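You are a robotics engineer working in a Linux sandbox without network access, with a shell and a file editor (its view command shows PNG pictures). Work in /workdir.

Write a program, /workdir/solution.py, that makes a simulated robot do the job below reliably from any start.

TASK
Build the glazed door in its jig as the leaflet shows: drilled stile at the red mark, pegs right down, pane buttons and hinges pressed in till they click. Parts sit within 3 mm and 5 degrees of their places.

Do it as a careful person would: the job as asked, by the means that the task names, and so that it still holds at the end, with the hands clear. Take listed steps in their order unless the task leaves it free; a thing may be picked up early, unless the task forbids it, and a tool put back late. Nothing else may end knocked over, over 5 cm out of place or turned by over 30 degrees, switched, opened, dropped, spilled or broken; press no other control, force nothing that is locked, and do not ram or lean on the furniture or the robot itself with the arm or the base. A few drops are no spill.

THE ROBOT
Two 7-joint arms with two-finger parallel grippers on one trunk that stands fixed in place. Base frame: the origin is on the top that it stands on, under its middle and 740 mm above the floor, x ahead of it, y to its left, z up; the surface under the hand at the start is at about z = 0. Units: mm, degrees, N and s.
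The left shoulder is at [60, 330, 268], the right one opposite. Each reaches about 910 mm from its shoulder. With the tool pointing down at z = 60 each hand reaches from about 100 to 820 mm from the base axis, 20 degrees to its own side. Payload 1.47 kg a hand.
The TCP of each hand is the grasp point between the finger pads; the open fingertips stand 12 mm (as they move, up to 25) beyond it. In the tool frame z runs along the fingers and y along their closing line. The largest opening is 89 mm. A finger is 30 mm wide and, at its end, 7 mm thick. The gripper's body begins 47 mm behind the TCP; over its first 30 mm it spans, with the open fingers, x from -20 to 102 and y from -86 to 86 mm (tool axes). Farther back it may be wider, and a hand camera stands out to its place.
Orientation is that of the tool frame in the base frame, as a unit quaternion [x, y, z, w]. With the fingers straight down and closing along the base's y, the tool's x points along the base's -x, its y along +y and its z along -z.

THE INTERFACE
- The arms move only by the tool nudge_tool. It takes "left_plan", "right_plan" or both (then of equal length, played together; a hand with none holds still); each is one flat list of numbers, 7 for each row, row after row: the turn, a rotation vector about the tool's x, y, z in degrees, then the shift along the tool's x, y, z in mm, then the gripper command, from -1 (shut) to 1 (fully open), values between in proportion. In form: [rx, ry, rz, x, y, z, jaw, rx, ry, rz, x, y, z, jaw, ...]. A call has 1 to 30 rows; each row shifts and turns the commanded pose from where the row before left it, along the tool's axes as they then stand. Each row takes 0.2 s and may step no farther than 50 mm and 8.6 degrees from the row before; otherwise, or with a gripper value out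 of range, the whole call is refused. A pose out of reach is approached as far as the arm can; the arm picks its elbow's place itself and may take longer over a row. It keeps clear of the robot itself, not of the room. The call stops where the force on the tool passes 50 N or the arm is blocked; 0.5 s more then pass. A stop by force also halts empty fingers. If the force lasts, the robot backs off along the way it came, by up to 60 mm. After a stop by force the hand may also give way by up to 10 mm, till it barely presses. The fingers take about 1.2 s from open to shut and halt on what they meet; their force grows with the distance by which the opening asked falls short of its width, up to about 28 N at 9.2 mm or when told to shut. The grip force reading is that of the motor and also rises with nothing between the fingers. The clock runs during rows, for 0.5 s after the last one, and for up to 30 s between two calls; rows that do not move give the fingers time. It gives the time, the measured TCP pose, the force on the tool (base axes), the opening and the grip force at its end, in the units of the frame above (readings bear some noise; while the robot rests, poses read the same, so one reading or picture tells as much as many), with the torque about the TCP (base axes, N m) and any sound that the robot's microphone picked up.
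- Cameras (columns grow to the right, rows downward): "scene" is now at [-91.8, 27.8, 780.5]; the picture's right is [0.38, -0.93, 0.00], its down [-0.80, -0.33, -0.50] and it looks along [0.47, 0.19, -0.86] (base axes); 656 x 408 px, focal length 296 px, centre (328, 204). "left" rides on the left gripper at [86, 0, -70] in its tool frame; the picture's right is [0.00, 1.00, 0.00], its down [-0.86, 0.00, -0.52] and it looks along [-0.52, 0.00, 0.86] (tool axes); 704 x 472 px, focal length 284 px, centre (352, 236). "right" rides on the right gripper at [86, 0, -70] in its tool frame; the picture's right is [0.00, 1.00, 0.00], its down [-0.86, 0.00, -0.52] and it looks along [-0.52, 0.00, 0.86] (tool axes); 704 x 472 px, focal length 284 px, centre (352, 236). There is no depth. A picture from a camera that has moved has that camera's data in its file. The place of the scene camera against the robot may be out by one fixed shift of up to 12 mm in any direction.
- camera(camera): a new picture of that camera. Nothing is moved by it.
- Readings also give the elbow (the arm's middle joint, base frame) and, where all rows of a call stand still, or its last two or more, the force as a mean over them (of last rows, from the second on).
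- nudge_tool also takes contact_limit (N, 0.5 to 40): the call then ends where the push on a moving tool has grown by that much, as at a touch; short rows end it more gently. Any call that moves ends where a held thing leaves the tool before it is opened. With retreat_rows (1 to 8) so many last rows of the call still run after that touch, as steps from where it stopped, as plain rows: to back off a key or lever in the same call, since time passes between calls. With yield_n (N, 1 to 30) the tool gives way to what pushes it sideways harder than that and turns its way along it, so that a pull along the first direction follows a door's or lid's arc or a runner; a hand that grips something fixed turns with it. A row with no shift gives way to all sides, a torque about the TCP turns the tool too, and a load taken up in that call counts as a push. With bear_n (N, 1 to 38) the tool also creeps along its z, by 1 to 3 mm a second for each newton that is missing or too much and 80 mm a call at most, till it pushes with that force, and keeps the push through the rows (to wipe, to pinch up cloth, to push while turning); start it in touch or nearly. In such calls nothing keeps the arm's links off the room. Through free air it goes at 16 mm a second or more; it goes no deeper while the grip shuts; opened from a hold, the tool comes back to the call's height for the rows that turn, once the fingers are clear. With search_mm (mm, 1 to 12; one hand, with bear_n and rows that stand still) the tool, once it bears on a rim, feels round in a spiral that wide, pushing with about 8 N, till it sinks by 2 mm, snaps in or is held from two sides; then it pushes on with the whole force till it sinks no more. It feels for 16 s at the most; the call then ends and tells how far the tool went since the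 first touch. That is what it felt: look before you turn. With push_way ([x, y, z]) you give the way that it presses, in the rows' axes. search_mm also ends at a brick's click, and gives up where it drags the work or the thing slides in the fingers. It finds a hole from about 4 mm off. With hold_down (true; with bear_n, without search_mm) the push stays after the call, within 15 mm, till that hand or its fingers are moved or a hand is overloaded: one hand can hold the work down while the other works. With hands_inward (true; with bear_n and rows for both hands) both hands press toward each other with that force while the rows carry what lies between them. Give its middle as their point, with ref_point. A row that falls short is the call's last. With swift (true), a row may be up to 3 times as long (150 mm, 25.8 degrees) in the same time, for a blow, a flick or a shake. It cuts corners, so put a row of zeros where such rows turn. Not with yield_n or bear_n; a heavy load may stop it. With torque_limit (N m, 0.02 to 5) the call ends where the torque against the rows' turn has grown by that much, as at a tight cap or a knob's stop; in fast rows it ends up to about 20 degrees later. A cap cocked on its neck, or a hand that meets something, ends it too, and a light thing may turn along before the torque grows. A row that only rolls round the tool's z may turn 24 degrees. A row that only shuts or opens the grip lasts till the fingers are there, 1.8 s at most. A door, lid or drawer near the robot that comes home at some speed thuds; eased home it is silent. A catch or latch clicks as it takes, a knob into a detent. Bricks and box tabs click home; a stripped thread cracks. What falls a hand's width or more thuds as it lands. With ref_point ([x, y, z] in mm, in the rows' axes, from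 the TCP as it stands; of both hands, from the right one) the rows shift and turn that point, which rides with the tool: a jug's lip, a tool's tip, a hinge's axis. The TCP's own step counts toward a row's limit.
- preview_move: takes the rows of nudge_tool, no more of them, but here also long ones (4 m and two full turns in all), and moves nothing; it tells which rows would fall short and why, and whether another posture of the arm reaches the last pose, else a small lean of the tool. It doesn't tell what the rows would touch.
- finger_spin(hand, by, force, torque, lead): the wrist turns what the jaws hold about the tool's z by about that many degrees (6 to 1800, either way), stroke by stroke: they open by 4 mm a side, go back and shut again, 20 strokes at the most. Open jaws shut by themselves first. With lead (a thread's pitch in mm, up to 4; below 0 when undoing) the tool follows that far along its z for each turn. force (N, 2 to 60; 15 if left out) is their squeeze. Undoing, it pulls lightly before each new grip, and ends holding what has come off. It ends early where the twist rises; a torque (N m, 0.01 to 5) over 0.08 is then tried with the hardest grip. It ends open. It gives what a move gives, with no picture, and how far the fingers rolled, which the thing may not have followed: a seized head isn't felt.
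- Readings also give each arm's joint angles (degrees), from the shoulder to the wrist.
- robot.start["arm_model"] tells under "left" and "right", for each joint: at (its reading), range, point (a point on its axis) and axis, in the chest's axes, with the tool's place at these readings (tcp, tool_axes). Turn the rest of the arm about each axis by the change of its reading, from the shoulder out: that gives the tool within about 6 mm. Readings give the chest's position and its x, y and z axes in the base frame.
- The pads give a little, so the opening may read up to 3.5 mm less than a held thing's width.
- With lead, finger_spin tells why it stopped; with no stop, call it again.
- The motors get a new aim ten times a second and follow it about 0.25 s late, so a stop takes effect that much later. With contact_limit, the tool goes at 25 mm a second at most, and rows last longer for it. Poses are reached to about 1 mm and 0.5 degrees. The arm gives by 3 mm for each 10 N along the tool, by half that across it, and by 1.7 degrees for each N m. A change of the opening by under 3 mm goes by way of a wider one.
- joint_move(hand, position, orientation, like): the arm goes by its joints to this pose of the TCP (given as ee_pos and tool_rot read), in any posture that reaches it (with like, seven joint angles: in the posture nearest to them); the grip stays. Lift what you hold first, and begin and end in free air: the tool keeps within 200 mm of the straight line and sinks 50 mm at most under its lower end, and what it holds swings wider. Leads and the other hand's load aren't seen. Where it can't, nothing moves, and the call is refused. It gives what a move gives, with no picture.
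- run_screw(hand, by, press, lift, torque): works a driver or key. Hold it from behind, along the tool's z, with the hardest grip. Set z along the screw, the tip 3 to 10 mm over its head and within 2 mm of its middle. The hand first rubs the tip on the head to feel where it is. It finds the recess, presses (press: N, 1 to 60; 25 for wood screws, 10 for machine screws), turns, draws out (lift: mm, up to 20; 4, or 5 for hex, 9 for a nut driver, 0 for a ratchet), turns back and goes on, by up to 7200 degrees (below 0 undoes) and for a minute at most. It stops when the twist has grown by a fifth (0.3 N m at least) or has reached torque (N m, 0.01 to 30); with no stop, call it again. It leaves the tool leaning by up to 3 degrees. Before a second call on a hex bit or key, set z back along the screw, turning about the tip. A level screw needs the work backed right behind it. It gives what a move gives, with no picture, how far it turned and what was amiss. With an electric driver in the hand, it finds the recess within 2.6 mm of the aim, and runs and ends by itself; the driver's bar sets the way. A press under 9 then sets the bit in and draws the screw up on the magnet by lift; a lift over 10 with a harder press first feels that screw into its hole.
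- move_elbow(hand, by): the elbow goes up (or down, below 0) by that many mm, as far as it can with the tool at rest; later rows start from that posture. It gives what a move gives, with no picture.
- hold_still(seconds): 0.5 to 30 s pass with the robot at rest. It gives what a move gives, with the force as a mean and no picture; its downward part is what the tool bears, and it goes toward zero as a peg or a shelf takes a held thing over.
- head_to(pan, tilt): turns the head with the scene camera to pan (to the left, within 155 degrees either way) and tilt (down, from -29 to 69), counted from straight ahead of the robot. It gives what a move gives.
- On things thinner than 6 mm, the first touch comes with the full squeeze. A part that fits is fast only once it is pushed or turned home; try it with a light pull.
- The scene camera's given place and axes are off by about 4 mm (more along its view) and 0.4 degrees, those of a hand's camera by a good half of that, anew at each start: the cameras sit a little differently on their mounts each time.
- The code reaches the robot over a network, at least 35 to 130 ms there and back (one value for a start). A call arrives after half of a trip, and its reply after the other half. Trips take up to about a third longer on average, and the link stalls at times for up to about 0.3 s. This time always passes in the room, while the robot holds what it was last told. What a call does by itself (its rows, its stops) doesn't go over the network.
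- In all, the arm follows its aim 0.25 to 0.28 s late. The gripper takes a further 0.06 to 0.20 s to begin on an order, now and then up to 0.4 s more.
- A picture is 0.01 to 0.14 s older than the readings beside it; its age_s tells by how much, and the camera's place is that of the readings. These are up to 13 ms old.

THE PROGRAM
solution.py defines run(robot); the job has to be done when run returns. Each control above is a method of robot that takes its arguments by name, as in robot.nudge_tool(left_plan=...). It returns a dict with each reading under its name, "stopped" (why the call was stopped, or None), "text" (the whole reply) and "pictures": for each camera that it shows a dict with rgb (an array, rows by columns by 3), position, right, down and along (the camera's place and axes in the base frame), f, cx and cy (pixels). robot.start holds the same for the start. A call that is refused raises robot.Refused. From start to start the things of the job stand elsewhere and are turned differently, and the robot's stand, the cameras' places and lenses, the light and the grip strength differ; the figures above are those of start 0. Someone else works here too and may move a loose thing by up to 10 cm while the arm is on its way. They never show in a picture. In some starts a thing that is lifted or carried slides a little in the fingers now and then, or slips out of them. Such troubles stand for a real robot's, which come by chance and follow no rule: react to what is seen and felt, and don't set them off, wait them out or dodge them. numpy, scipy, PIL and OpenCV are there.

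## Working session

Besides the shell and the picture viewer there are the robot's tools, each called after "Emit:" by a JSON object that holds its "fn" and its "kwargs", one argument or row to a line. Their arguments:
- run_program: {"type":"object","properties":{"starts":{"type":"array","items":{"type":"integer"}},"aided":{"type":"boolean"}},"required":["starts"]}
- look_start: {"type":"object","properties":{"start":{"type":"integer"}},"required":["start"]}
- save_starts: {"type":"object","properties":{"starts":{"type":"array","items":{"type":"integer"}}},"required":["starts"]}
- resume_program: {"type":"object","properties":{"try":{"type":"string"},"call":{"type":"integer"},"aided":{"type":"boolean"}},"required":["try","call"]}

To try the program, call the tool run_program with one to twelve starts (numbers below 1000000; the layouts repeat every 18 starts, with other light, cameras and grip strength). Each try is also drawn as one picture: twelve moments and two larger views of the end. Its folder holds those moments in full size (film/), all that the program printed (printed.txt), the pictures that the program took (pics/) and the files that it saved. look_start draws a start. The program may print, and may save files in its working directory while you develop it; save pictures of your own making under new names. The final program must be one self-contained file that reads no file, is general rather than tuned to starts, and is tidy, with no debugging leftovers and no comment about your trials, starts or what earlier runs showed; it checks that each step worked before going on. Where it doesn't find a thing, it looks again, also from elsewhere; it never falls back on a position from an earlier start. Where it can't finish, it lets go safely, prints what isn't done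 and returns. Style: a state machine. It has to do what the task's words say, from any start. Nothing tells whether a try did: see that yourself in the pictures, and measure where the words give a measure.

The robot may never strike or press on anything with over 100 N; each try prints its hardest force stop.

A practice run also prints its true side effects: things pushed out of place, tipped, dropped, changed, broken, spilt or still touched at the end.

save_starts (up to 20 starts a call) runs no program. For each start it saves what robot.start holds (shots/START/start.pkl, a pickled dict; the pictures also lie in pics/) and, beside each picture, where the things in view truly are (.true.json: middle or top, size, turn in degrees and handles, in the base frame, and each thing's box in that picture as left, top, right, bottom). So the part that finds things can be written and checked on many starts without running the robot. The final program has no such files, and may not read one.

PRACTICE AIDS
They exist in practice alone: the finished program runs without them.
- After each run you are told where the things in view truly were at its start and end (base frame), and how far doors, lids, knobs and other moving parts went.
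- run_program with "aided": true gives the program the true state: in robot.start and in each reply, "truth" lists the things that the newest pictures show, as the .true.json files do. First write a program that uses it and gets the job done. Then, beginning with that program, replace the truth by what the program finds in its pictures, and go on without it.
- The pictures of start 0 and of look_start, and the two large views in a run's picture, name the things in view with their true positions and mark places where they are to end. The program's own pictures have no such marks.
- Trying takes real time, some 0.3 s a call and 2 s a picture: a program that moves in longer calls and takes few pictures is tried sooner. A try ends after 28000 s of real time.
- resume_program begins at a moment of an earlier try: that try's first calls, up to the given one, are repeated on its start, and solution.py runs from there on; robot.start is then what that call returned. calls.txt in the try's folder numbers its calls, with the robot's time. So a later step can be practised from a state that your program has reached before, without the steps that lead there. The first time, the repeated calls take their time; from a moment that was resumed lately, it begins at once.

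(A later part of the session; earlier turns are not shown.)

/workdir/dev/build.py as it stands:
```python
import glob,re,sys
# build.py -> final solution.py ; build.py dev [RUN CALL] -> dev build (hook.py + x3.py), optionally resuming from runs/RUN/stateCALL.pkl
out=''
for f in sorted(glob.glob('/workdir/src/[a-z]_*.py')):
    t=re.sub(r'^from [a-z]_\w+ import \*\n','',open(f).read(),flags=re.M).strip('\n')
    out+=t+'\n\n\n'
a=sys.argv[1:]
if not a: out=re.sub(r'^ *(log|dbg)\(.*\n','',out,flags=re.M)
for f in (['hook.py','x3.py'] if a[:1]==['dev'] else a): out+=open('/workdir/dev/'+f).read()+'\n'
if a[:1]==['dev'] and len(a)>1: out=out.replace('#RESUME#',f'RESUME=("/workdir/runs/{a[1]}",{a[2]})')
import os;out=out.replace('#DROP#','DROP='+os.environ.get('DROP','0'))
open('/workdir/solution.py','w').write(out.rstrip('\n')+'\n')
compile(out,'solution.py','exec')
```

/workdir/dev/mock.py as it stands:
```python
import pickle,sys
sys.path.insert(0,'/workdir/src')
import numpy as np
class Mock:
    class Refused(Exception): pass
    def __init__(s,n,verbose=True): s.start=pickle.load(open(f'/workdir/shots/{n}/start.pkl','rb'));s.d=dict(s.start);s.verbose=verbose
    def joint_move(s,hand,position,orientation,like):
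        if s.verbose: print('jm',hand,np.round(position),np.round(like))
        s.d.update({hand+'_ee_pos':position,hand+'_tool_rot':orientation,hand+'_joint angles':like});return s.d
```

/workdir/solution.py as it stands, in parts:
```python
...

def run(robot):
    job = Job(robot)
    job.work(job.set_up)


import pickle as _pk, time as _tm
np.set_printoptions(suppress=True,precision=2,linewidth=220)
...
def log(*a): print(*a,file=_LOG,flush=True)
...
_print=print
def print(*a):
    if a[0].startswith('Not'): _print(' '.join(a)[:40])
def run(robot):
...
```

Emit:
{"fn": "run_program", "kwargs": {
  "starts": [0,10,13],
  "aided": true
}}

```text
start 0: the program crashed; ended at 4 s after 1 calls; force stops 0; side effects: none; picture: runs/014_start0/film.png
truly, at the start (base frame, mm): drilled hinge stile middle [296.0, 327.0, 9.0], turned -177.0 degrees; plain stile middle [363.0, 404.0, 9.0], turned 0.0 degrees; door rail middle [133.0, 468.0, 9.0], turned -180.0 degrees; door rail middle [222.0, 564.0, 9.0], turned 7.0 degrees; long glazing bar middle [505.0, -135.0, 9.0], turned -178.0 degrees; short glazing bar middle [593.0, -226.0, 9.0], turned 7.0 degrees; corner peg middle [490.0, 257.0, 21.0], turned -90.0 degrees; frosted pane middle [244.0, -144.0, 16.0], turned -94.0 degrees; corner peg middle [490.0, 215.0, 21.0], turned -90.0 degrees; frosted pane middle [241.0, -271.0, 16.0], turned -90.0 degrees; corner peg middle [490.0, 173.0, 21.0], turned -90.0 degrees; frosted pane middle [323.0, -132.0, 16.0], turned -92.0 degrees; corner peg middle [490.0, 131.0, 21.0], turned -90.0 degrees; frosted pane middle [317.0, -264.0, 16.0], turned -87.0 degrees; pane button middle [490.0, 89.0, 17.0], turned -90.0 degrees; pane button middle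 [467.0, 48.0, 10.0], turned 4.0 degrees
truly, at the end (base frame, mm): drilled hinge stile middle [296.0, 327.0, 9.0], turned -177.0 degrees; plain stile middle [363.0, 404.0, 9.0], turned 0.0 degrees; door rail middle [133.0, 468.0, 9.0], turned -180.0 degrees; door rail middle [222.0, 564.0, 9.0], turned 7.0 degrees; long glazing bar middle [505.0, -135.0, 9.0], turned -178.0 degrees; short glazing bar middle [593.0, -226.0, 9.0], turned 7.0 degrees; corner peg middle [490.0, 257.0, 21.0], turned -90.0 degrees; frosted pane middle [244.0, -144.0, 16.0], turned -94.0 degrees; corner peg middle [490.0, 215.0, 21.0], turned -90.0 degrees; frosted pane middle [241.0, -271.0, 16.0], turned -90.0 degrees; corner peg middle [490.0, 173.0, 21.0], turned -90.0 degrees; frosted pane middle [323.0, -132.0, 16.0], turned -92.0 degrees; corner peg middle [490.0, 131.0, 21.0], turned -90.0 degrees; frosted pane middle [317.0, -264.0, 16.0], turned -87.0 degrees; pane button middle [490.0, 89.0, 17.0], turned -90.0 degrees; pane button middle [467.0, 48.0, 10.0], turned 4.0 degrees
in _run_module_as_main
  File "<frozen runpy>", line 88, in _run_code
  File "solution.py", line 1915, in run
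    if hasattr(job,'work'): return job.work(state)
                                   ~~~~~~~~^^^^^^^
  File "solution.py", line 1500, in work
    state = state()
  File "solution.py", line 1633, in set_up
    cell.calibrate(near, True)
    ~~~~~~~~~~~~~~^^^^^^^^^^^^
  File "solution.py", line 1272, in calibrate
    if len(pictures) < 4 and self.aim_camera(apply(self.jig, (0, 0, BED)), distance, [arm], yaws, leans):
                             ~~~~~~~~~~~~~~~^^^^^^^^^^^^^^^^^^^^^^^^^^^^^^^^^^^^^^^^^^^^^^^^^^^^^^^^^^^^
  File "solution.py", line 1244, in aim_camera
    self.take_turn(arm)
    ~~~~~~~~~~~~~~^^^^^
  File "solution.py", line 1217, in take_turn
    self.park(self.other(arm))
    ~~~~~~~~~^^^^^^^^^^^^^^^^^
  File "solution.py", line 1213, in park
    if arm not in self.parked and self.travel(arm, PARKED):
                                  ~~~~~~~~~~~^^^^^^^^^^^^^
  File "solution.py", line 1180, in travel
    arm.swing(posture, tool if posture is way[-1] else arm.forward(posture)[0][0])
    ~~~~~~~~~^^^^^^^^^^^^^^^^^^^^^^^^^^^^^^^^^^^^^^^^^^^^^^^^^^^^^^^^^^^^^^^^^^^^^
  File "solution.py", line 961, in swing
    self.note(self.robot.joint_move(
              ~~~~~~~~~~~~~~~~~~~~~^
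        hand=self.side, position=tool[:3, 3].tolist(), like=joints.tolist(),
        ^^^^^^^^^^^^^^^^^^^^^^^^^^^^^^^^^^^^^^^^^^^^^^^^^^^^^^^^^^^^^^^^^^^^
        orientation=Rotation.from_matrix(tool[:3, :3]).as_quat().tolist()))
        ^^^^^^^^^^^^^^^^^^^^^^^^^^^^^^^^^^^^^^^^^^^^^^^^^^^^^^^^^^^^^^^^^^
  File "solution.py", line 1859, in f
    log(f'  #{_NC[0]} t{d["time"]} r{_tm.time()-_T0:.0f} {n[:5]} {h[0]}',d[h+'_ee_pos'],'F',d[h+'_ft_force'],'w',d[h+'_grip_width'],np.round(d[h+'_joint angles']).astype(int) if n=='joint_move' or len(k.get(h+'_plan',[]))>84 else '',o or '',' | '.join(ex)[:330])
    ~~~^^^^^^^^^^^^^^^^^^^^^^^^^^^^^^^^^^^^^^^^^^^^^^^^^^^^^^^^^^^^^^^^^^^^^^^^^^^^^^^^^^^^^^^^^^^^^^^^^^^^^^^^^^^^^^^^^^^^^^^^^^^^^^^^^^^^^^^^^^^^^^^^^^^^^^^^^^^^^^^^^^^^^^^^^^^^^^^^^^^^^^^^^^^^^^^^^^^^^^^^^^^^^^^^^^^^^^^^^^^^^^^^^^^^^^^^^^^^^^^^^^^^^^^^^^^^^^^
  File "solution.py", line 1837, in log
    def log(*a): print(*a,file=_LOG,flush=True)
                 ~~~~~^^^^^^^^^^^^^^^^^^^^^^^^^
TypeError: print() got an unexpected keyword argument 'file'

start 10: the program crashed; ended at 4 s after 1 calls; force stops 0; side effects: none; picture: runs/014_start10/film.png
truly, at the start (base frame, mm): drilled hinge stile middle [318.0, 213.0, 9.0], turned -3.0 degrees; plain stile middle [288.0, 298.0, 9.0], turned 2.0 degrees; door rail middle [319.0, 377.0, 9.0], turned 0.0 degrees; door rail middle [397.0, 541.0, 9.0], turned -108.0 degrees; long glazing bar middle [400.0, -313.0, 9.0], turned -89.0 degrees; short glazing bar middle [532.0, -311.0, 9.0], turned 81.0 degrees; corner peg middle [490.0, 157.0, 21.0], turned -90.0 degrees; frosted pane middle [239.0, -245.0, 16.0], turned -94.0 degrees; corner peg middle [490.0, 115.0, 21.0], turned -90.0 degrees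; frosted pane middle [239.0, -362.0, 16.0], turned -87.0 degrees; corner peg middle [490.0, 73.0, 21.0], turned -90.0 degrees; frosted pane middle [327.0, -244.0, 16.0], turned -96.0 degrees; corner peg middle [490.0, 31.0, 21.0], turned -90.0 degrees; frosted pane middle [327.0, -379.0, 16.0], turned -93.0 degrees; pane button middle [465.0, -11.0, 12.0], turned 85.0 degrees; pane button middle [490.0, -53.0, 17.0], turned -90.0 degrees
truly, at the end (base frame, mm): drilled hinge stile middle [318.0, 213.0, 9.0], turned -3.0 degrees; plain stile middle [288.0, 298.0, 9.0], turned 2.0 degrees; door rail middle [319.0, 377.0, 9.0], turned 0.0 degrees; door rail middle [397.0, 541.0, 9.0], turned -108.0 degrees; long glazing bar middle [400.0, -313.0, 9.0], turned -89.0 degrees; short glazing bar middle [532.0, -311.0, 9.0], turned 81.0 degrees; corner peg middle [490.0, 157.0, 21.0], turned -90.0 degrees; frosted pane middle [239.0, -245.0, 16.0], turned -94.0 degrees; corner peg middle [490.0, 115.0, 21.0], turned -90.0 degrees; frosted pane middle [239.0, -362.0, 16.0], turned -87.0 degrees; corner peg middle [490.0, 73.0, 21.0], turned -90.0 degrees; frosted pane middle [327.0, -244.0, 16.0], turned -96.0 degrees; corner peg middle [490.0, 31.0, 21.0], turned -90.0 degrees; frosted pane middle [327.0, -379.0, 16.0], turned -93.0 degrees; pane button middle [465.0, -11.0, 12.0], turned 85.0 degrees; pane button middle [490.0, -53.0, 17.0], turned -90.0 degrees
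in _run_module_as_main
  File "<frozen runpy>", line 88, in _run_code
  File "solution.py", line 1915, in run
    if hasattr(job,'work'): return job.work(state)
                                   ~~~~~~~~^^^^^^^
  File "solution.py", line 1500, in work
    state = state()
  File "solution.py", line 1633, in set_up
    cell.calibrate(near, True)
    ~~~~~~~~~~~~~~^^^^^^^^^^^^
  File "solution.py", line 1272, in calibrate
    if len(pictures) < 4 and self.aim_camera(apply(self.jig, (0, 0, BED)), distance, [arm], yaws, leans):
                             ~~~~~~~~~~~~~~~^^^^^^^^^^^^^^^^^^^^^^^^^^^^^^^^^^^^^^^^^^^^^^^^^^^^^^^^^^^^
  File "solution.py", line 1244, in aim_camera
    self.take_turn(arm)
    ~~~~~~~~~~~~~~^^^^^
  File "solution.py", line 1217, in take_turn
    self.park(self.other(arm))
    ~~~~~~~~~^^^^^^^^^^^^^^^^^
  File "solution.py", line 1213, in park
    if arm not in self.parked and self.travel(arm, PARKED):
                                  ~~~~~~~~~~~^^^^^^^^^^^^^
  File "solution.py", line 1180, in travel
    arm.swing(posture, tool if posture is way[-1] else arm.forward(posture)[0][0])
    ~~~~~~~~~^^^^^^^^^^^^^^^^^^^^^^^^^^^^^^^^^^^^^^^^^^^^^^^^^^^^^^^^^^^^^^^^^^^^^
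  File "solution.py", line 961, in swing
    self.note(self.robot.joint_move(
              ~~~~~~~~~~~~~~~~~~~~~^
        hand=self.side, position=tool[:3, 3].tolist(), like=joints.tolist(),
        ^^^^^^^^^^^^^^^^^^^^^^^^^^^^^^^^^^^^^^^^^^^^^^^^^^^^^^^^^^^^^^^^^^^^
        orientation=Rotation.from_matrix(tool[:3, :3]).as_quat().tolist()))
        ^^^^^^^^^^^^^^^^^^^^^^^^^^^^^^^^^^^^^^^^^^^^^^^^^^^^^^^^^^^^^^^^^^
  File "solution.py", line 1859, in f
    log(f'  #{_NC[0]} t{d["time"]} r{_tm.time()-_T0:.0f} {n[:5]} {h[0]}',d[h+'_ee_pos'],'F',d[h+'_ft_force'],'w',d[h+'_grip_width'],np.round(d[h+'_joint angles']).astype(int) if n=='joint_move' or len(k.get(h+'_plan',[]))>84 else '',o or '',' | '.join(ex)[:330])
    ~~~^^^^^^^^^^^^^^^^^^^^^^^^^^^^^^^^^^^^^^^^^^^^^^^^^^^^^^^^^^^^^^^^^^^^^^^^^^^^^^^^^^^^^^^^^^^^^^^^^^^^^^^^^^^^^^^^^^^^^^^^^^^^^^^^^^^^^^^^^^^^^^^^^^^^^^^^^^^^^^^^^^^^^^^^^^^^^^^^^^^^^^^^^^^^^^^^^^^^^^^^^^^^^^^^^^^^^^^^^^^^^^^^^^^^^^^^^^^^^^^^^^^^^^^^^^^^^^^
  File "solution.py", line 1837, in log
    def log(*a): print(*a,file=_LOG,flush=True)
                 ~~~~~^^^^^^^^^^^^^^^^^^^^^^^^^
TypeError: print() got an unexpected keyword argument 'file'

start 13: the program crashed; ended at 4 s after 1 calls; force stops 0; side effects: none; picture: runs/014_start13/film.png
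truly, at the start (base frame, mm): drilled hinge stile middle [337.0, 119.0, 9.0], turned -2.0 degrees; plain stile middle [346.0, 196.0, 9.0], turned -3.0 degrees; door rail middle [331.0, 271.0, 9.0], turned -1.0 degrees; door rail middle [253.0, 377.0, 9.0], turned -1.0 degrees; long glazing bar middle [416.0, -388.0, 9.0], turned -90.0 degrees; short glazing bar middle [101.0, -166.0, 9.0], turned -53.0 degrees; corner peg middle [490.0, 57.0, 21.0], turned -90.0 degrees; frosted pane middle [257.0, -338.0, 16.0], turned -93.0 degrees; corner peg middle [490.0, 15.0, 21.0], turned -90.0 degrees; frosted pane middle [237.0, -470.0, 16.0], turned -92.0 degrees; corner peg middle [490.0, -27.0, 21.0], turned -90.0 degrees; frosted pane middle [329.0, -339.0, 16.0], turned -90.0 degrees; corner peg middle [490.0, -69.0, 21.0], turned -90.0 degrees; frosted pane middle [329.0, -475.0, 16.0], turned -85.0 degrees; pane button middle [490.0, -111.0, 17.0], turned -90.0 degrees; pane button middle [490.0, -153.0, 17.0], turned -90.0 degrees
truly, at the end (base frame, mm): drilled hinge stile middle [337.0, 119.0, 9.0], turned -2.0 degrees; plain stile middle [346.0, 196.0, 9.0], turned -3.0 degrees; door rail middle [331.0, 271.0, 9.0], turned -1.0 degrees; door rail middle [253.0, 377.0, 9.0], turned -1.0 degrees; long glazing bar middle [416.0, -388.0, 9.0], turned -90.0 degrees; short glazing bar middle [101.0, -166.0, 9.0], turned -53.0 degrees; corner peg middle [490.0, 57.0, 21.0], turned -90.0 degrees; frosted pane middle [257.0, -338.0, 16.0], turned -93.0 degrees; corner peg middle [490.0, 15.0, 21.0], turned -90.0 degrees; frosted pane middle [237.0, -470.0, 16.0], turned -92.0 degrees; corner peg middle [490.0, -27.0, 21.0], turned -90.0 degrees; frosted pane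 middle [329.0, -339.0, 16.0], turned -90.0 degrees; corner peg middle [490.0, -69.0, 21.0], turned -90.0 degrees; frosted pane middle [329.0, -475.0, 16.0], turned -85.0 degrees; pane button middle [490.0, -111.0, 17.0], turned -90.0 degrees; pane button middle [490.0, -153.0, 17.0], turned -90.0 degrees
in _run_module_as_main
  File "<frozen runpy>", line 88, in _run_code
  File "solution.py", line 1915, in run
    if hasattr(job,'work'): return job.work(state)
                                   ~~~~~~~~^^^^^^^
  File "solution.py", line 1500, in work
    state = state()
  File "solution.py", line 1633, in set_up
    cell.calibrate(near, True)
    ~~~~~~~~~~~~~~^^^^^^^^^^^^
  File "solution.py", line 1272, in calibrate
    if len(pictures) < 4 and self.aim_camera(apply(self.jig, (0, 0, BED)), distance, [arm], yaws, leans):
                             ~~~~~~~~~~~~~~~^^^^^^^^^^^^^^^^^^^^^^^^^^^^^^^^^^^^^^^^^^^^^^^^^^^^^^^^^^^^
  File "solution.py", line 1244, in aim_camera
    self.take_turn(arm)
    ~~~~~~~~~~~~~~^^^^^
  File "solution.py", line 1217, in take_turn
    self.park(self.other(arm))
    ~~~~~~~~~^^^^^^^^^^^^^^^^^
  File "solution.py", line 1213, in park
    if arm not in self.parked and self.travel(arm, PARKED):
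                                  ~~~~~~~~~~~^^^^^^^^^^^^^
  File "solution.py", line 1180, in travel
    arm.swing(posture, tool if posture is way[-1] else arm.forward(posture)[0][0])
    ~~~~~~~~~^^^^^^^^^^^^^^^^^^^^^^^^^^^^^^^^^^^^^^^^^^^^^^^^^^^^^^^^^^^^^^^^^^^^^
  File "solution.py", line 961, in swing
    self.note(self.robot.joint_move(
              ~~~~~~~~~~~~~~~~~~~~~^
        hand=self.side, position=tool[:3, 3].tolist(), like=joints.tolist(),
        ^^^^^^^^^^^^^^^^^^^^^^^^^^^^^^^^^^^^^^^^^^^^^^^^^^^^^^^^^^^^^^^^^^^^
        orientation=Rotation.from_matrix(tool[:3, :3]).as_quat().tolist()))
        ^^^^^^^^^^^^^^^^^^^^^^^^^^^^^^^^^^^^^^^^^^^^^^^^^^^^^^^^^^^^^^^^^^
  File "solution.py", line 1859, in f
    log(f'  #{_NC[0]} t{d["time"]} r{_tm.time()-_T0:.0f} {n[:5]} {h[0]}',d[h+'_ee_pos'],'F',d[h+'_ft_force'],'w',d[h+'_grip_width'],np.round(d[h+'_joint angles']).astype(int) if n=='joint_move' or len(k.get(h+'_plan',[]))>84 else '',o or '',' | '.join(ex)[:330])
    ~~~^^^^^^^^^^^^^^^^^^^^^^^^^^^^^^^^^^^^^^^^^^^^^^^^^^^^^^^^^^^^^^^^^^^^^^^^^^^^^^^^^^^^^^^^^^^^^^^^^^^^^^^^^^^^^^^^^^^^^^^^^^^^^^^^^^^^^^^^^^^^^^^^^^^^^^^^^^^^^^^^^^^^^^^^^^^^^^^^^^^^^^^^^^^^^^^^^^^^^^^^^^^^^^^^^^^^^^^^^^^^^^^^^^^^^^^^^^^^^^^^^^^^^^^^^^^^^^^
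  File "solution.py", line 1837, in log
    def log(*a): print(*a,file=_LOG,flush=True)
                 ~~~~~^^^^^^^^^^^^^^^^^^^^^^^^^
TypeError: print() got an unexpected keyword argument 'file'
```

```bash
cd /workdir && python3 dev/sm.py 014 | sed 's/!!@\([0-9]*\) TD/TD\1/; s/the [a-z ]* \(isn.t\|doesn.t\)/\1/g' | tr -s ' ' | tr '\n' '|' | sed 's/==/\n==/g'
```

```text
Traceback (most recent call last):
  File "/workdir/dev/sm.py", line 31, in <module>
    flush();print('==',d.split('/')[-1],len(out),'moves',last[0])
                                                         ^^^^
NameError: name 'last' is not defined. Did you mean: 'list'?
```

```bash
cd /workdir/dev && python3 - <<'E'
t=open('x3.py').read()
t=t.replace("def print(*a):\n","def print(*a,**k):\n    if k: return _print(*a,**k)\n")
t=t.replace("def run(robot):","def run(robot):\n    try: return _run(robot)\n    except Exception as e:\n        import traceback;log(traceback.format_exc());f=traceback.extract_tb(e.__traceback__)[-3:];msg=repr(e)[:150]+str([(x.name,x.lineno) for x in f])\n    raise SystemError(msg)\ndef _run(robot):")
open('x3.py','w').write(t)
E
DROP=1 python3 build.py dev; cat > smoke.py <<'E'
import runpy,os
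from mock import Mock
os.chdir('/tmp');m=Mock(0,False);n=[0]
def cam(camera):
    n[0]+=1
    if n[0]>9: raise KeyboardInterrupt
    return m.d
m.camera=cam
try: runpy.run_path('/workdir/solution.py')['run'](m)
except KeyboardInterrupt: print('smoke ok')
E
python3 smoke.py 2>&1 | tail -1; python3 -m pyflakes ../solution.py 2>&1 | head -5
```

```text
smoke ok
python3.13: No module named pyflakes
```

Emit:
{"fn": "run_program", "kwargs": {
  "starts": [0,10,13],
  "aided": true
}}

```text
start 0: the program ran to its end; ended at 122 s after 58 calls; force stops 0; side effects: none; picture: runs/015_start0/film.png
truly, at the start (base frame, mm): drilled hinge stile middle [296.0, 327.0, 9.0], turned -177.0 degrees; plain stile middle [363.0, 404.0, 9.0], turned 0.0 degrees; door rail middle [133.0, 468.0, 9.0], turned -180.0 degrees; door rail middle [222.0, 564.0, 9.0], turned 7.0 degrees; long glazing bar middle [505.0, -135.0, 9.0], turned -178.0 degrees; short glazing bar middle [593.0, -226.0, 9.0], turned 7.0 degrees; corner peg middle [490.0, 257.0, 21.0], turned -90.0 degrees; frosted pane middle [244.0, -144.0, 16.0], turned -94.0 degrees; corner peg middle [490.0, 215.0, 21.0], turned -90.0 degrees; frosted pane middle [241.0, -271.0, 16.0], turned -90.0 degrees; corner peg middle [490.0, 173.0, 21.0], turned -90.0 degrees; frosted pane middle [323.0, -132.0, 16.0], turned -92.0 degrees; corner peg middle [490.0, 131.0, 21.0], turned -90.0 degrees; frosted pane middle [317.0, -264.0, 16.0], turned -87.0 degrees; pane button middle [490.0, 89.0, 17.0], turned -90.0 degrees; pane button middle [467.0, 48.0, 10.0], turned 4.0 degrees
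truly, at the end (base frame, mm): drilled hinge stile middle [313.0, 289.0, 26.0], turned -165.0 degrees; plain stile middle [363.0, 404.0, 9.0], turned 0.0 degrees; door rail middle [133.0, 468.0, 9.0], turned -180.0 degrees; door rail middle [222.0, 564.0, 9.0], turned 7.0 degrees; long glazing bar middle [505.0, -135.0, 9.0], turned -178.0 degrees; short glazing bar middle [593.0, -226.0, 9.0], turned 7.0 degrees; frosted pane middle [244.0, -144.0, 16.0], turned -94.0 degrees; frosted pane middle [241.0, -271.0, 16.0], turned -90.0 degrees; frosted pane middle [323.0, -132.0, 16.0], turned -92.0 degrees; frosted pane middle [317.0, -264.0, 16.0], turned -87.0 degrees; pane button middle [490.0, 89.0, 17.0], turned -90.0 degrees; pane button middle [467.0, 48.0, 10.0], turned 4.0 degrees; pane button middle [467.0, 3.0, 10.0], turned -109.0 degrees; pane button middle [490.0, -37.0, 17.0], turned -90.0 degrees; cup hinge middle [415.0, 501.0, 31.0], turned 17.0 degrees; cup hinge middle [525.0, 537.0, 31.0], turned -170.0 degrees
Not done: drilled stile, plain stile, ra

start 10: the program ran to its end; ended at 634 s after 363 calls; force stops 0; side effects: none; picture: runs/015_start10/film.png
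truly, at the start (base frame, mm): drilled hinge stile middle [318.0, 213.0, 9.0], turned -3.0 degrees; plain stile middle [288.0, 298.0, 9.0], turned 2.0 degrees; door rail middle [319.0, 377.0, 9.0], turned 0.0 degrees; door rail middle [397.0, 541.0, 9.0], turned -108.0 degrees; long glazing bar middle [400.0, -313.0, 9.0], turned -89.0 degrees; short glazing bar middle [532.0, -311.0, 9.0], turned 81.0 degrees; corner peg middle [490.0, 157.0, 21.0], turned -90.0 degrees; frosted pane middle [239.0, -245.0, 16.0], turned -94.0 degrees; corner peg middle [490.0, 115.0, 21.0], turned -90.0 degrees; frosted pane middle [239.0, -362.0, 16.0], turned -87.0 degrees; corner peg middle [490.0, 73.0, 21.0], turned -90.0 degrees; frosted pane middle [327.0, -244.0, 16.0], turned -96.0 degrees; corner peg middle [490.0, 31.0, 21.0], turned -90.0 degrees; frosted pane middle [327.0, -379.0, 16.0], turned -93.0 degrees; pane button middle [465.0, -11.0, 12.0], turned 85.0 degrees; pane button middle [490.0, -53.0, 17.0], turned -90.0 degrees
truly, at the end (base frame, mm): drilled hinge stile middle [407.0, 10.0, 21.0], turned -90.0 degrees; plain stile middle [253.0, 10.0, 21.0], turned 90.0 degrees; door rail middle [330.0, 127.0, 21.0], turned 0.0 degrees; door rail middle [330.0, -107.0, 21.0], turned 180.0 degrees; long glazing bar middle [400.0, -313.0, 9.0], turned -89.0 degrees; short glazing bar middle [532.0, -311.0, 9.0], turned 81.0 degrees; corner peg middle [410.0, 130.0, 29.0], turned -83.0 degrees; frosted pane middle [239.0, -245.0, 16.0], turned -94.0 degrees; frosted pane middle [239.0, -362.0, 16.0], turned -87.0 degrees; corner peg middle [490.0, 73.0, 21.0], turned -90.0 degrees; frosted pane middle [327.0, -244.0, 16.0], turned -96.0 degrees; frosted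 pane middle [327.0, -379.0, 16.0], turned -93.0 degrees; pane button middle [463.0, -15.0, 10.0], turned 84.0 degrees; pane button middle [490.0, -53.0, 17.0], turned -90.0 degrees; pane button middle [490.0, -95.0, 17.0], turned -90.0 degrees; pane button middle [490.0, -137.0, 17.0], turned -90.0 degrees
Not done: peg, peg, peg, long bar, short

start 13: the program ran to its end; ended at 572 s after 333 calls; force stops 0; side effects: none; picture: runs/015_start13/film.png
truly, at the start (base frame, mm): drilled hinge stile middle [337.0, 119.0, 9.0], turned -2.0 degrees; plain stile middle [346.0, 196.0, 9.0], turned -3.0 degrees; door rail middle [331.0, 271.0, 9.0], turned -1.0 degrees; door rail middle [253.0, 377.0, 9.0], turned -1.0 degrees; long glazing bar middle [416.0, -388.0, 9.0], turned -90.0 degrees; short glazing bar middle [101.0, -166.0, 9.0], turned -53.0 degrees; corner peg middle [490.0, 57.0, 21.0], turned -90.0 degrees; frosted pane middle [257.0, -338.0, 16.0], turned -93.0 degrees; corner peg middle [490.0, 15.0, 21.0], turned -90.0 degrees; frosted pane middle [237.0, -470.0, 16.0], turned -92.0 degrees; corner peg middle [490.0, -27.0, 21.0], turned -90.0 degrees; frosted pane middle [329.0, -339.0, 16.0], turned -90.0 degrees; corner peg middle [490.0, -69.0, 21.0], turned -90.0 degrees; frosted pane middle [329.0, -475.0, 16.0], turned -85.0 degrees; pane button middle [490.0, -111.0, 17.0], turned -90.0 degrees; pane button middle [490.0, -153.0, 17.0], turned -90.0 degrees
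truly, at the end (base frame, mm): drilled hinge stile middle [407.0, -90.0, 21.0], turned -90.0 degrees; plain stile middle [253.0, -90.0, 21.0], turned 90.0 degrees; door rail middle [330.0, 26.0, 21.0], turned 0.0 degrees; door rail middle [330.0, -207.0, 21.0], turned -180.0 degrees; long glazing bar middle [416.0, -388.0, 9.0], turned -90.0 degrees; short glazing bar middle [101.0, -166.0, 9.0], turned -53.0 degrees; corner peg middle [411.0, 29.0, 29.0], turned -83.0 degrees; frosted pane middle [257.0, -338.0, 16.0], turned -93.0 degrees; corner peg middle [390.0, 150.0, 4.0], turned -47.0 degrees; frosted pane middle [237.0, -470.0, 16.0], turned -92.0 degrees; corner peg middle [490.0, -27.0, 21.0], turned -90.0 degrees; frosted pane middle [329.0, -339.0, 16.0], turned -90.0 degrees; frosted pane middle [329.0, -475.0, 16.0], turned -85.0 degrees; pane button middle [490.0, -111.0, 17.0], turned -90.0 degrees; pane button middle [490.0, -153.0, 17.0], turned -90.0 degrees; pane button middle [490.0, -195.0, 17.0], turned -90.0 degrees
Not done: peg, peg, peg, long bar, short
```

```bash
cd /workdir && cat > dev/s.sh <<'E'
#!/bin/bash
python3 /workdir/dev/sm.py "$@" | sed 's/!!@\([0-9]*\) TD/TD\1/; s/the [a-z ]* \(isn.t\|doesn.t\)/\1/g; s/the [a-z]* arm was stopped on its way: stopped/stop/g; s/([a-z]* hand): th[e ]*//g' | tr -s ' ' | tr '\n' '|' | sed 's/==/\n==/g'
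E
chmod +x dev/s.sh; dev/s.sh 015
```

```text
== 015_start0 2 moves #58 t122.5 r130| #36 drilled stile l TD18 s1 i GIVEUP|
== 015_start10 13 moves #359 t634.0 r761| s8 REF REF REF REF s21| #85 drilled stile l TD39 i s1| #125 plain stile r !!@51 isn't where it was s1 i| #138 plain stile r TD57 s1 i| #184 rail l TD71 s1 i| #227 rail l TD85 s1 i| #269 peg l TD99 3.2 s1 i| #322 peg l TD116 SLID@118(0,8,0d 0.13>0.32) 0.6 s1 i i i GIVEUP|
== 015_start13 12 moves #333 t571.5 r614| #32 drilled stile r TD16 s1 i| #72 plain stile r TD30 s1 i| #111 rail l TD44 i s1| #153 rail l15 TD58 s25 i s1| #249 peg r TD97 SLID@99(-0,7,0d 0.11>0.22) SLID@100(0,8,0d 0.23>0.56) -1.2 s1 i| #303 peg l TD114 s1 i i i GIVEUP|
```

```bash
cd /workdir/dev && for r in 0 10 13; do grep -E "^INSPECT|^TRUTH" ../runs/015_start$r/log.txt | tr -s ' ' | sed 's/\[ /[/g' | tail -$([ $r = 13 ] && echo 9 || echo 5) | cut -c1-150; echo; done; grep -E "SURVEY|REFU" ../runs/015_start10/log.txt | head -33 | tr -s ' ' | sed 's/SURVEY//; s/joint_move it found no way there; nothing moved//' | sed -n '4,13p;30,33p' | cut -c1-100
```

```text
INSPECT rail [220.9 567.3 0. ] r[-0. -0. -173.1] 1.70 -> [222. 567.3 0.4] r[-0.3 0.6 -173.2] 0.79
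TRUTH [([313.0, 289.0, 26.0], -165.0, 19), ([363.0, 404.0, 9.0], 0.0, 0)]
INSPECT drilled stile [308.5 282.1 18. ] r[25.3 -178.2 -0. ] 1.80 -> [312.3 288.5 28.6] r[-175.2 -23.4 7. ] 0.55

INSPECT peg [491.5 156.5 4. ] r[0. 0. -0.4] 2.29 -> [491. 157.6 4.7] r[0.8 -1.1 -0.4] 0.59
TRUTH [([465.0, -9.0, 40.0], -81.0, 1)]
INSPECT peg [490. 72.5 4. ] r[0. 0. -0.1] 2.29 -> [489.9 73.9 4. ] r[0.9 0.3 1.8] 0.46
INSPECT peg [490.4 72.3 4. ] r[0. 0. -0.1] 2.29 -> [490. 73. 3.6] r[-1.7 -0.6 3.3] 0.51
INSPECT peg [491.4 73.1 4. ] r[0. 0. -0.3] 2.27 -> [490.5 72.6 5.1] r[-0.7 -0.3 0.5] 0.46

INSPECT rail [326.3 41.7 30. ] r[1.7 180. 0. ] 1.51 -> [329.9 47.5 18.4] r[2.8 -0.4 -179.5] 0.83
TRUTH [([330.0, 26.0, 21.0], 0.0, 0), ([350.0, -39.0, 32.0], -127.0, 10)]
INSPECT rail [351.2 -35.6 12. ] r[0. 0. 55.8] 1.45 -> [353.8 -40.9 23. ] r[2.4 -10.2 52.3] 0.79
TRUTH [([490.0, 57.0, 21.0], -90.0, 0), ([436.0, 25.0, 42.0], -103.0, 0), ([490.0, -27.0, 21.0], -90.0, 0), ([490.0, -69.0, 21.0], -90.0, 0)]
INSPECT peg [488.6 55.2 4. ] r[0. 0. 0.] 2.37 -> [490.7 56.5 4.5] r[-0.6 -0.9 -0.5] 0.40
TRUTH [([411.0, 29.0, 29.0], -83.0, 0), ([490.0, -27.0, 21.0], -90.0, 0), ([460.0, -138.0, 13.0], -83.0, 51)]
INSPECT peg [488.6 -28.9 4. ] r[0. 0. -0.1] 2.37 -> [492.3 -26.1 0.6] r[1.4 -2.5 -0.5] 0.70
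INSPECT peg [489.9 -28.2 4. ] r[0. 0. -0.] 2.31 -> [490.3 -26.5 4.2] r[0.8 0.3 -0.5] 0.63
INSPECT peg [490.9 -27.4 4. ] r[0. 0. 0.4] 2.28 -> [490.7 -27.3 1. ] r[-0.8 -0.5 5.3] 0.59

 246 ['plain stile', 'rail', 'peg', 'hinge']
 193 ['rail', 'peg', 'hinge']
 103 ['hinge']
 79 ['hinge']
 74 ['hinge']
 REFUSED  left [ 26. 180. 300.] [ 39. -83. 34. 144. 21. 112. 84.]
 REFUSED  left [ 26. 180. 300.] [ 39. -83. 34. 144. 21. 112. 84.]
 REFUSED  left [ 26. 180. 300.] [ 39. -83. 34. 144. 21. 112. 84.]
 REFUSED  left [ 26. 180. 300.] [ 39. -83. 34. 144. 21. 112. 84.]
 67 ['hinge']
 169 ['hinge']
 121 ['hinge']
 108 ['hinge']
 63 []
```

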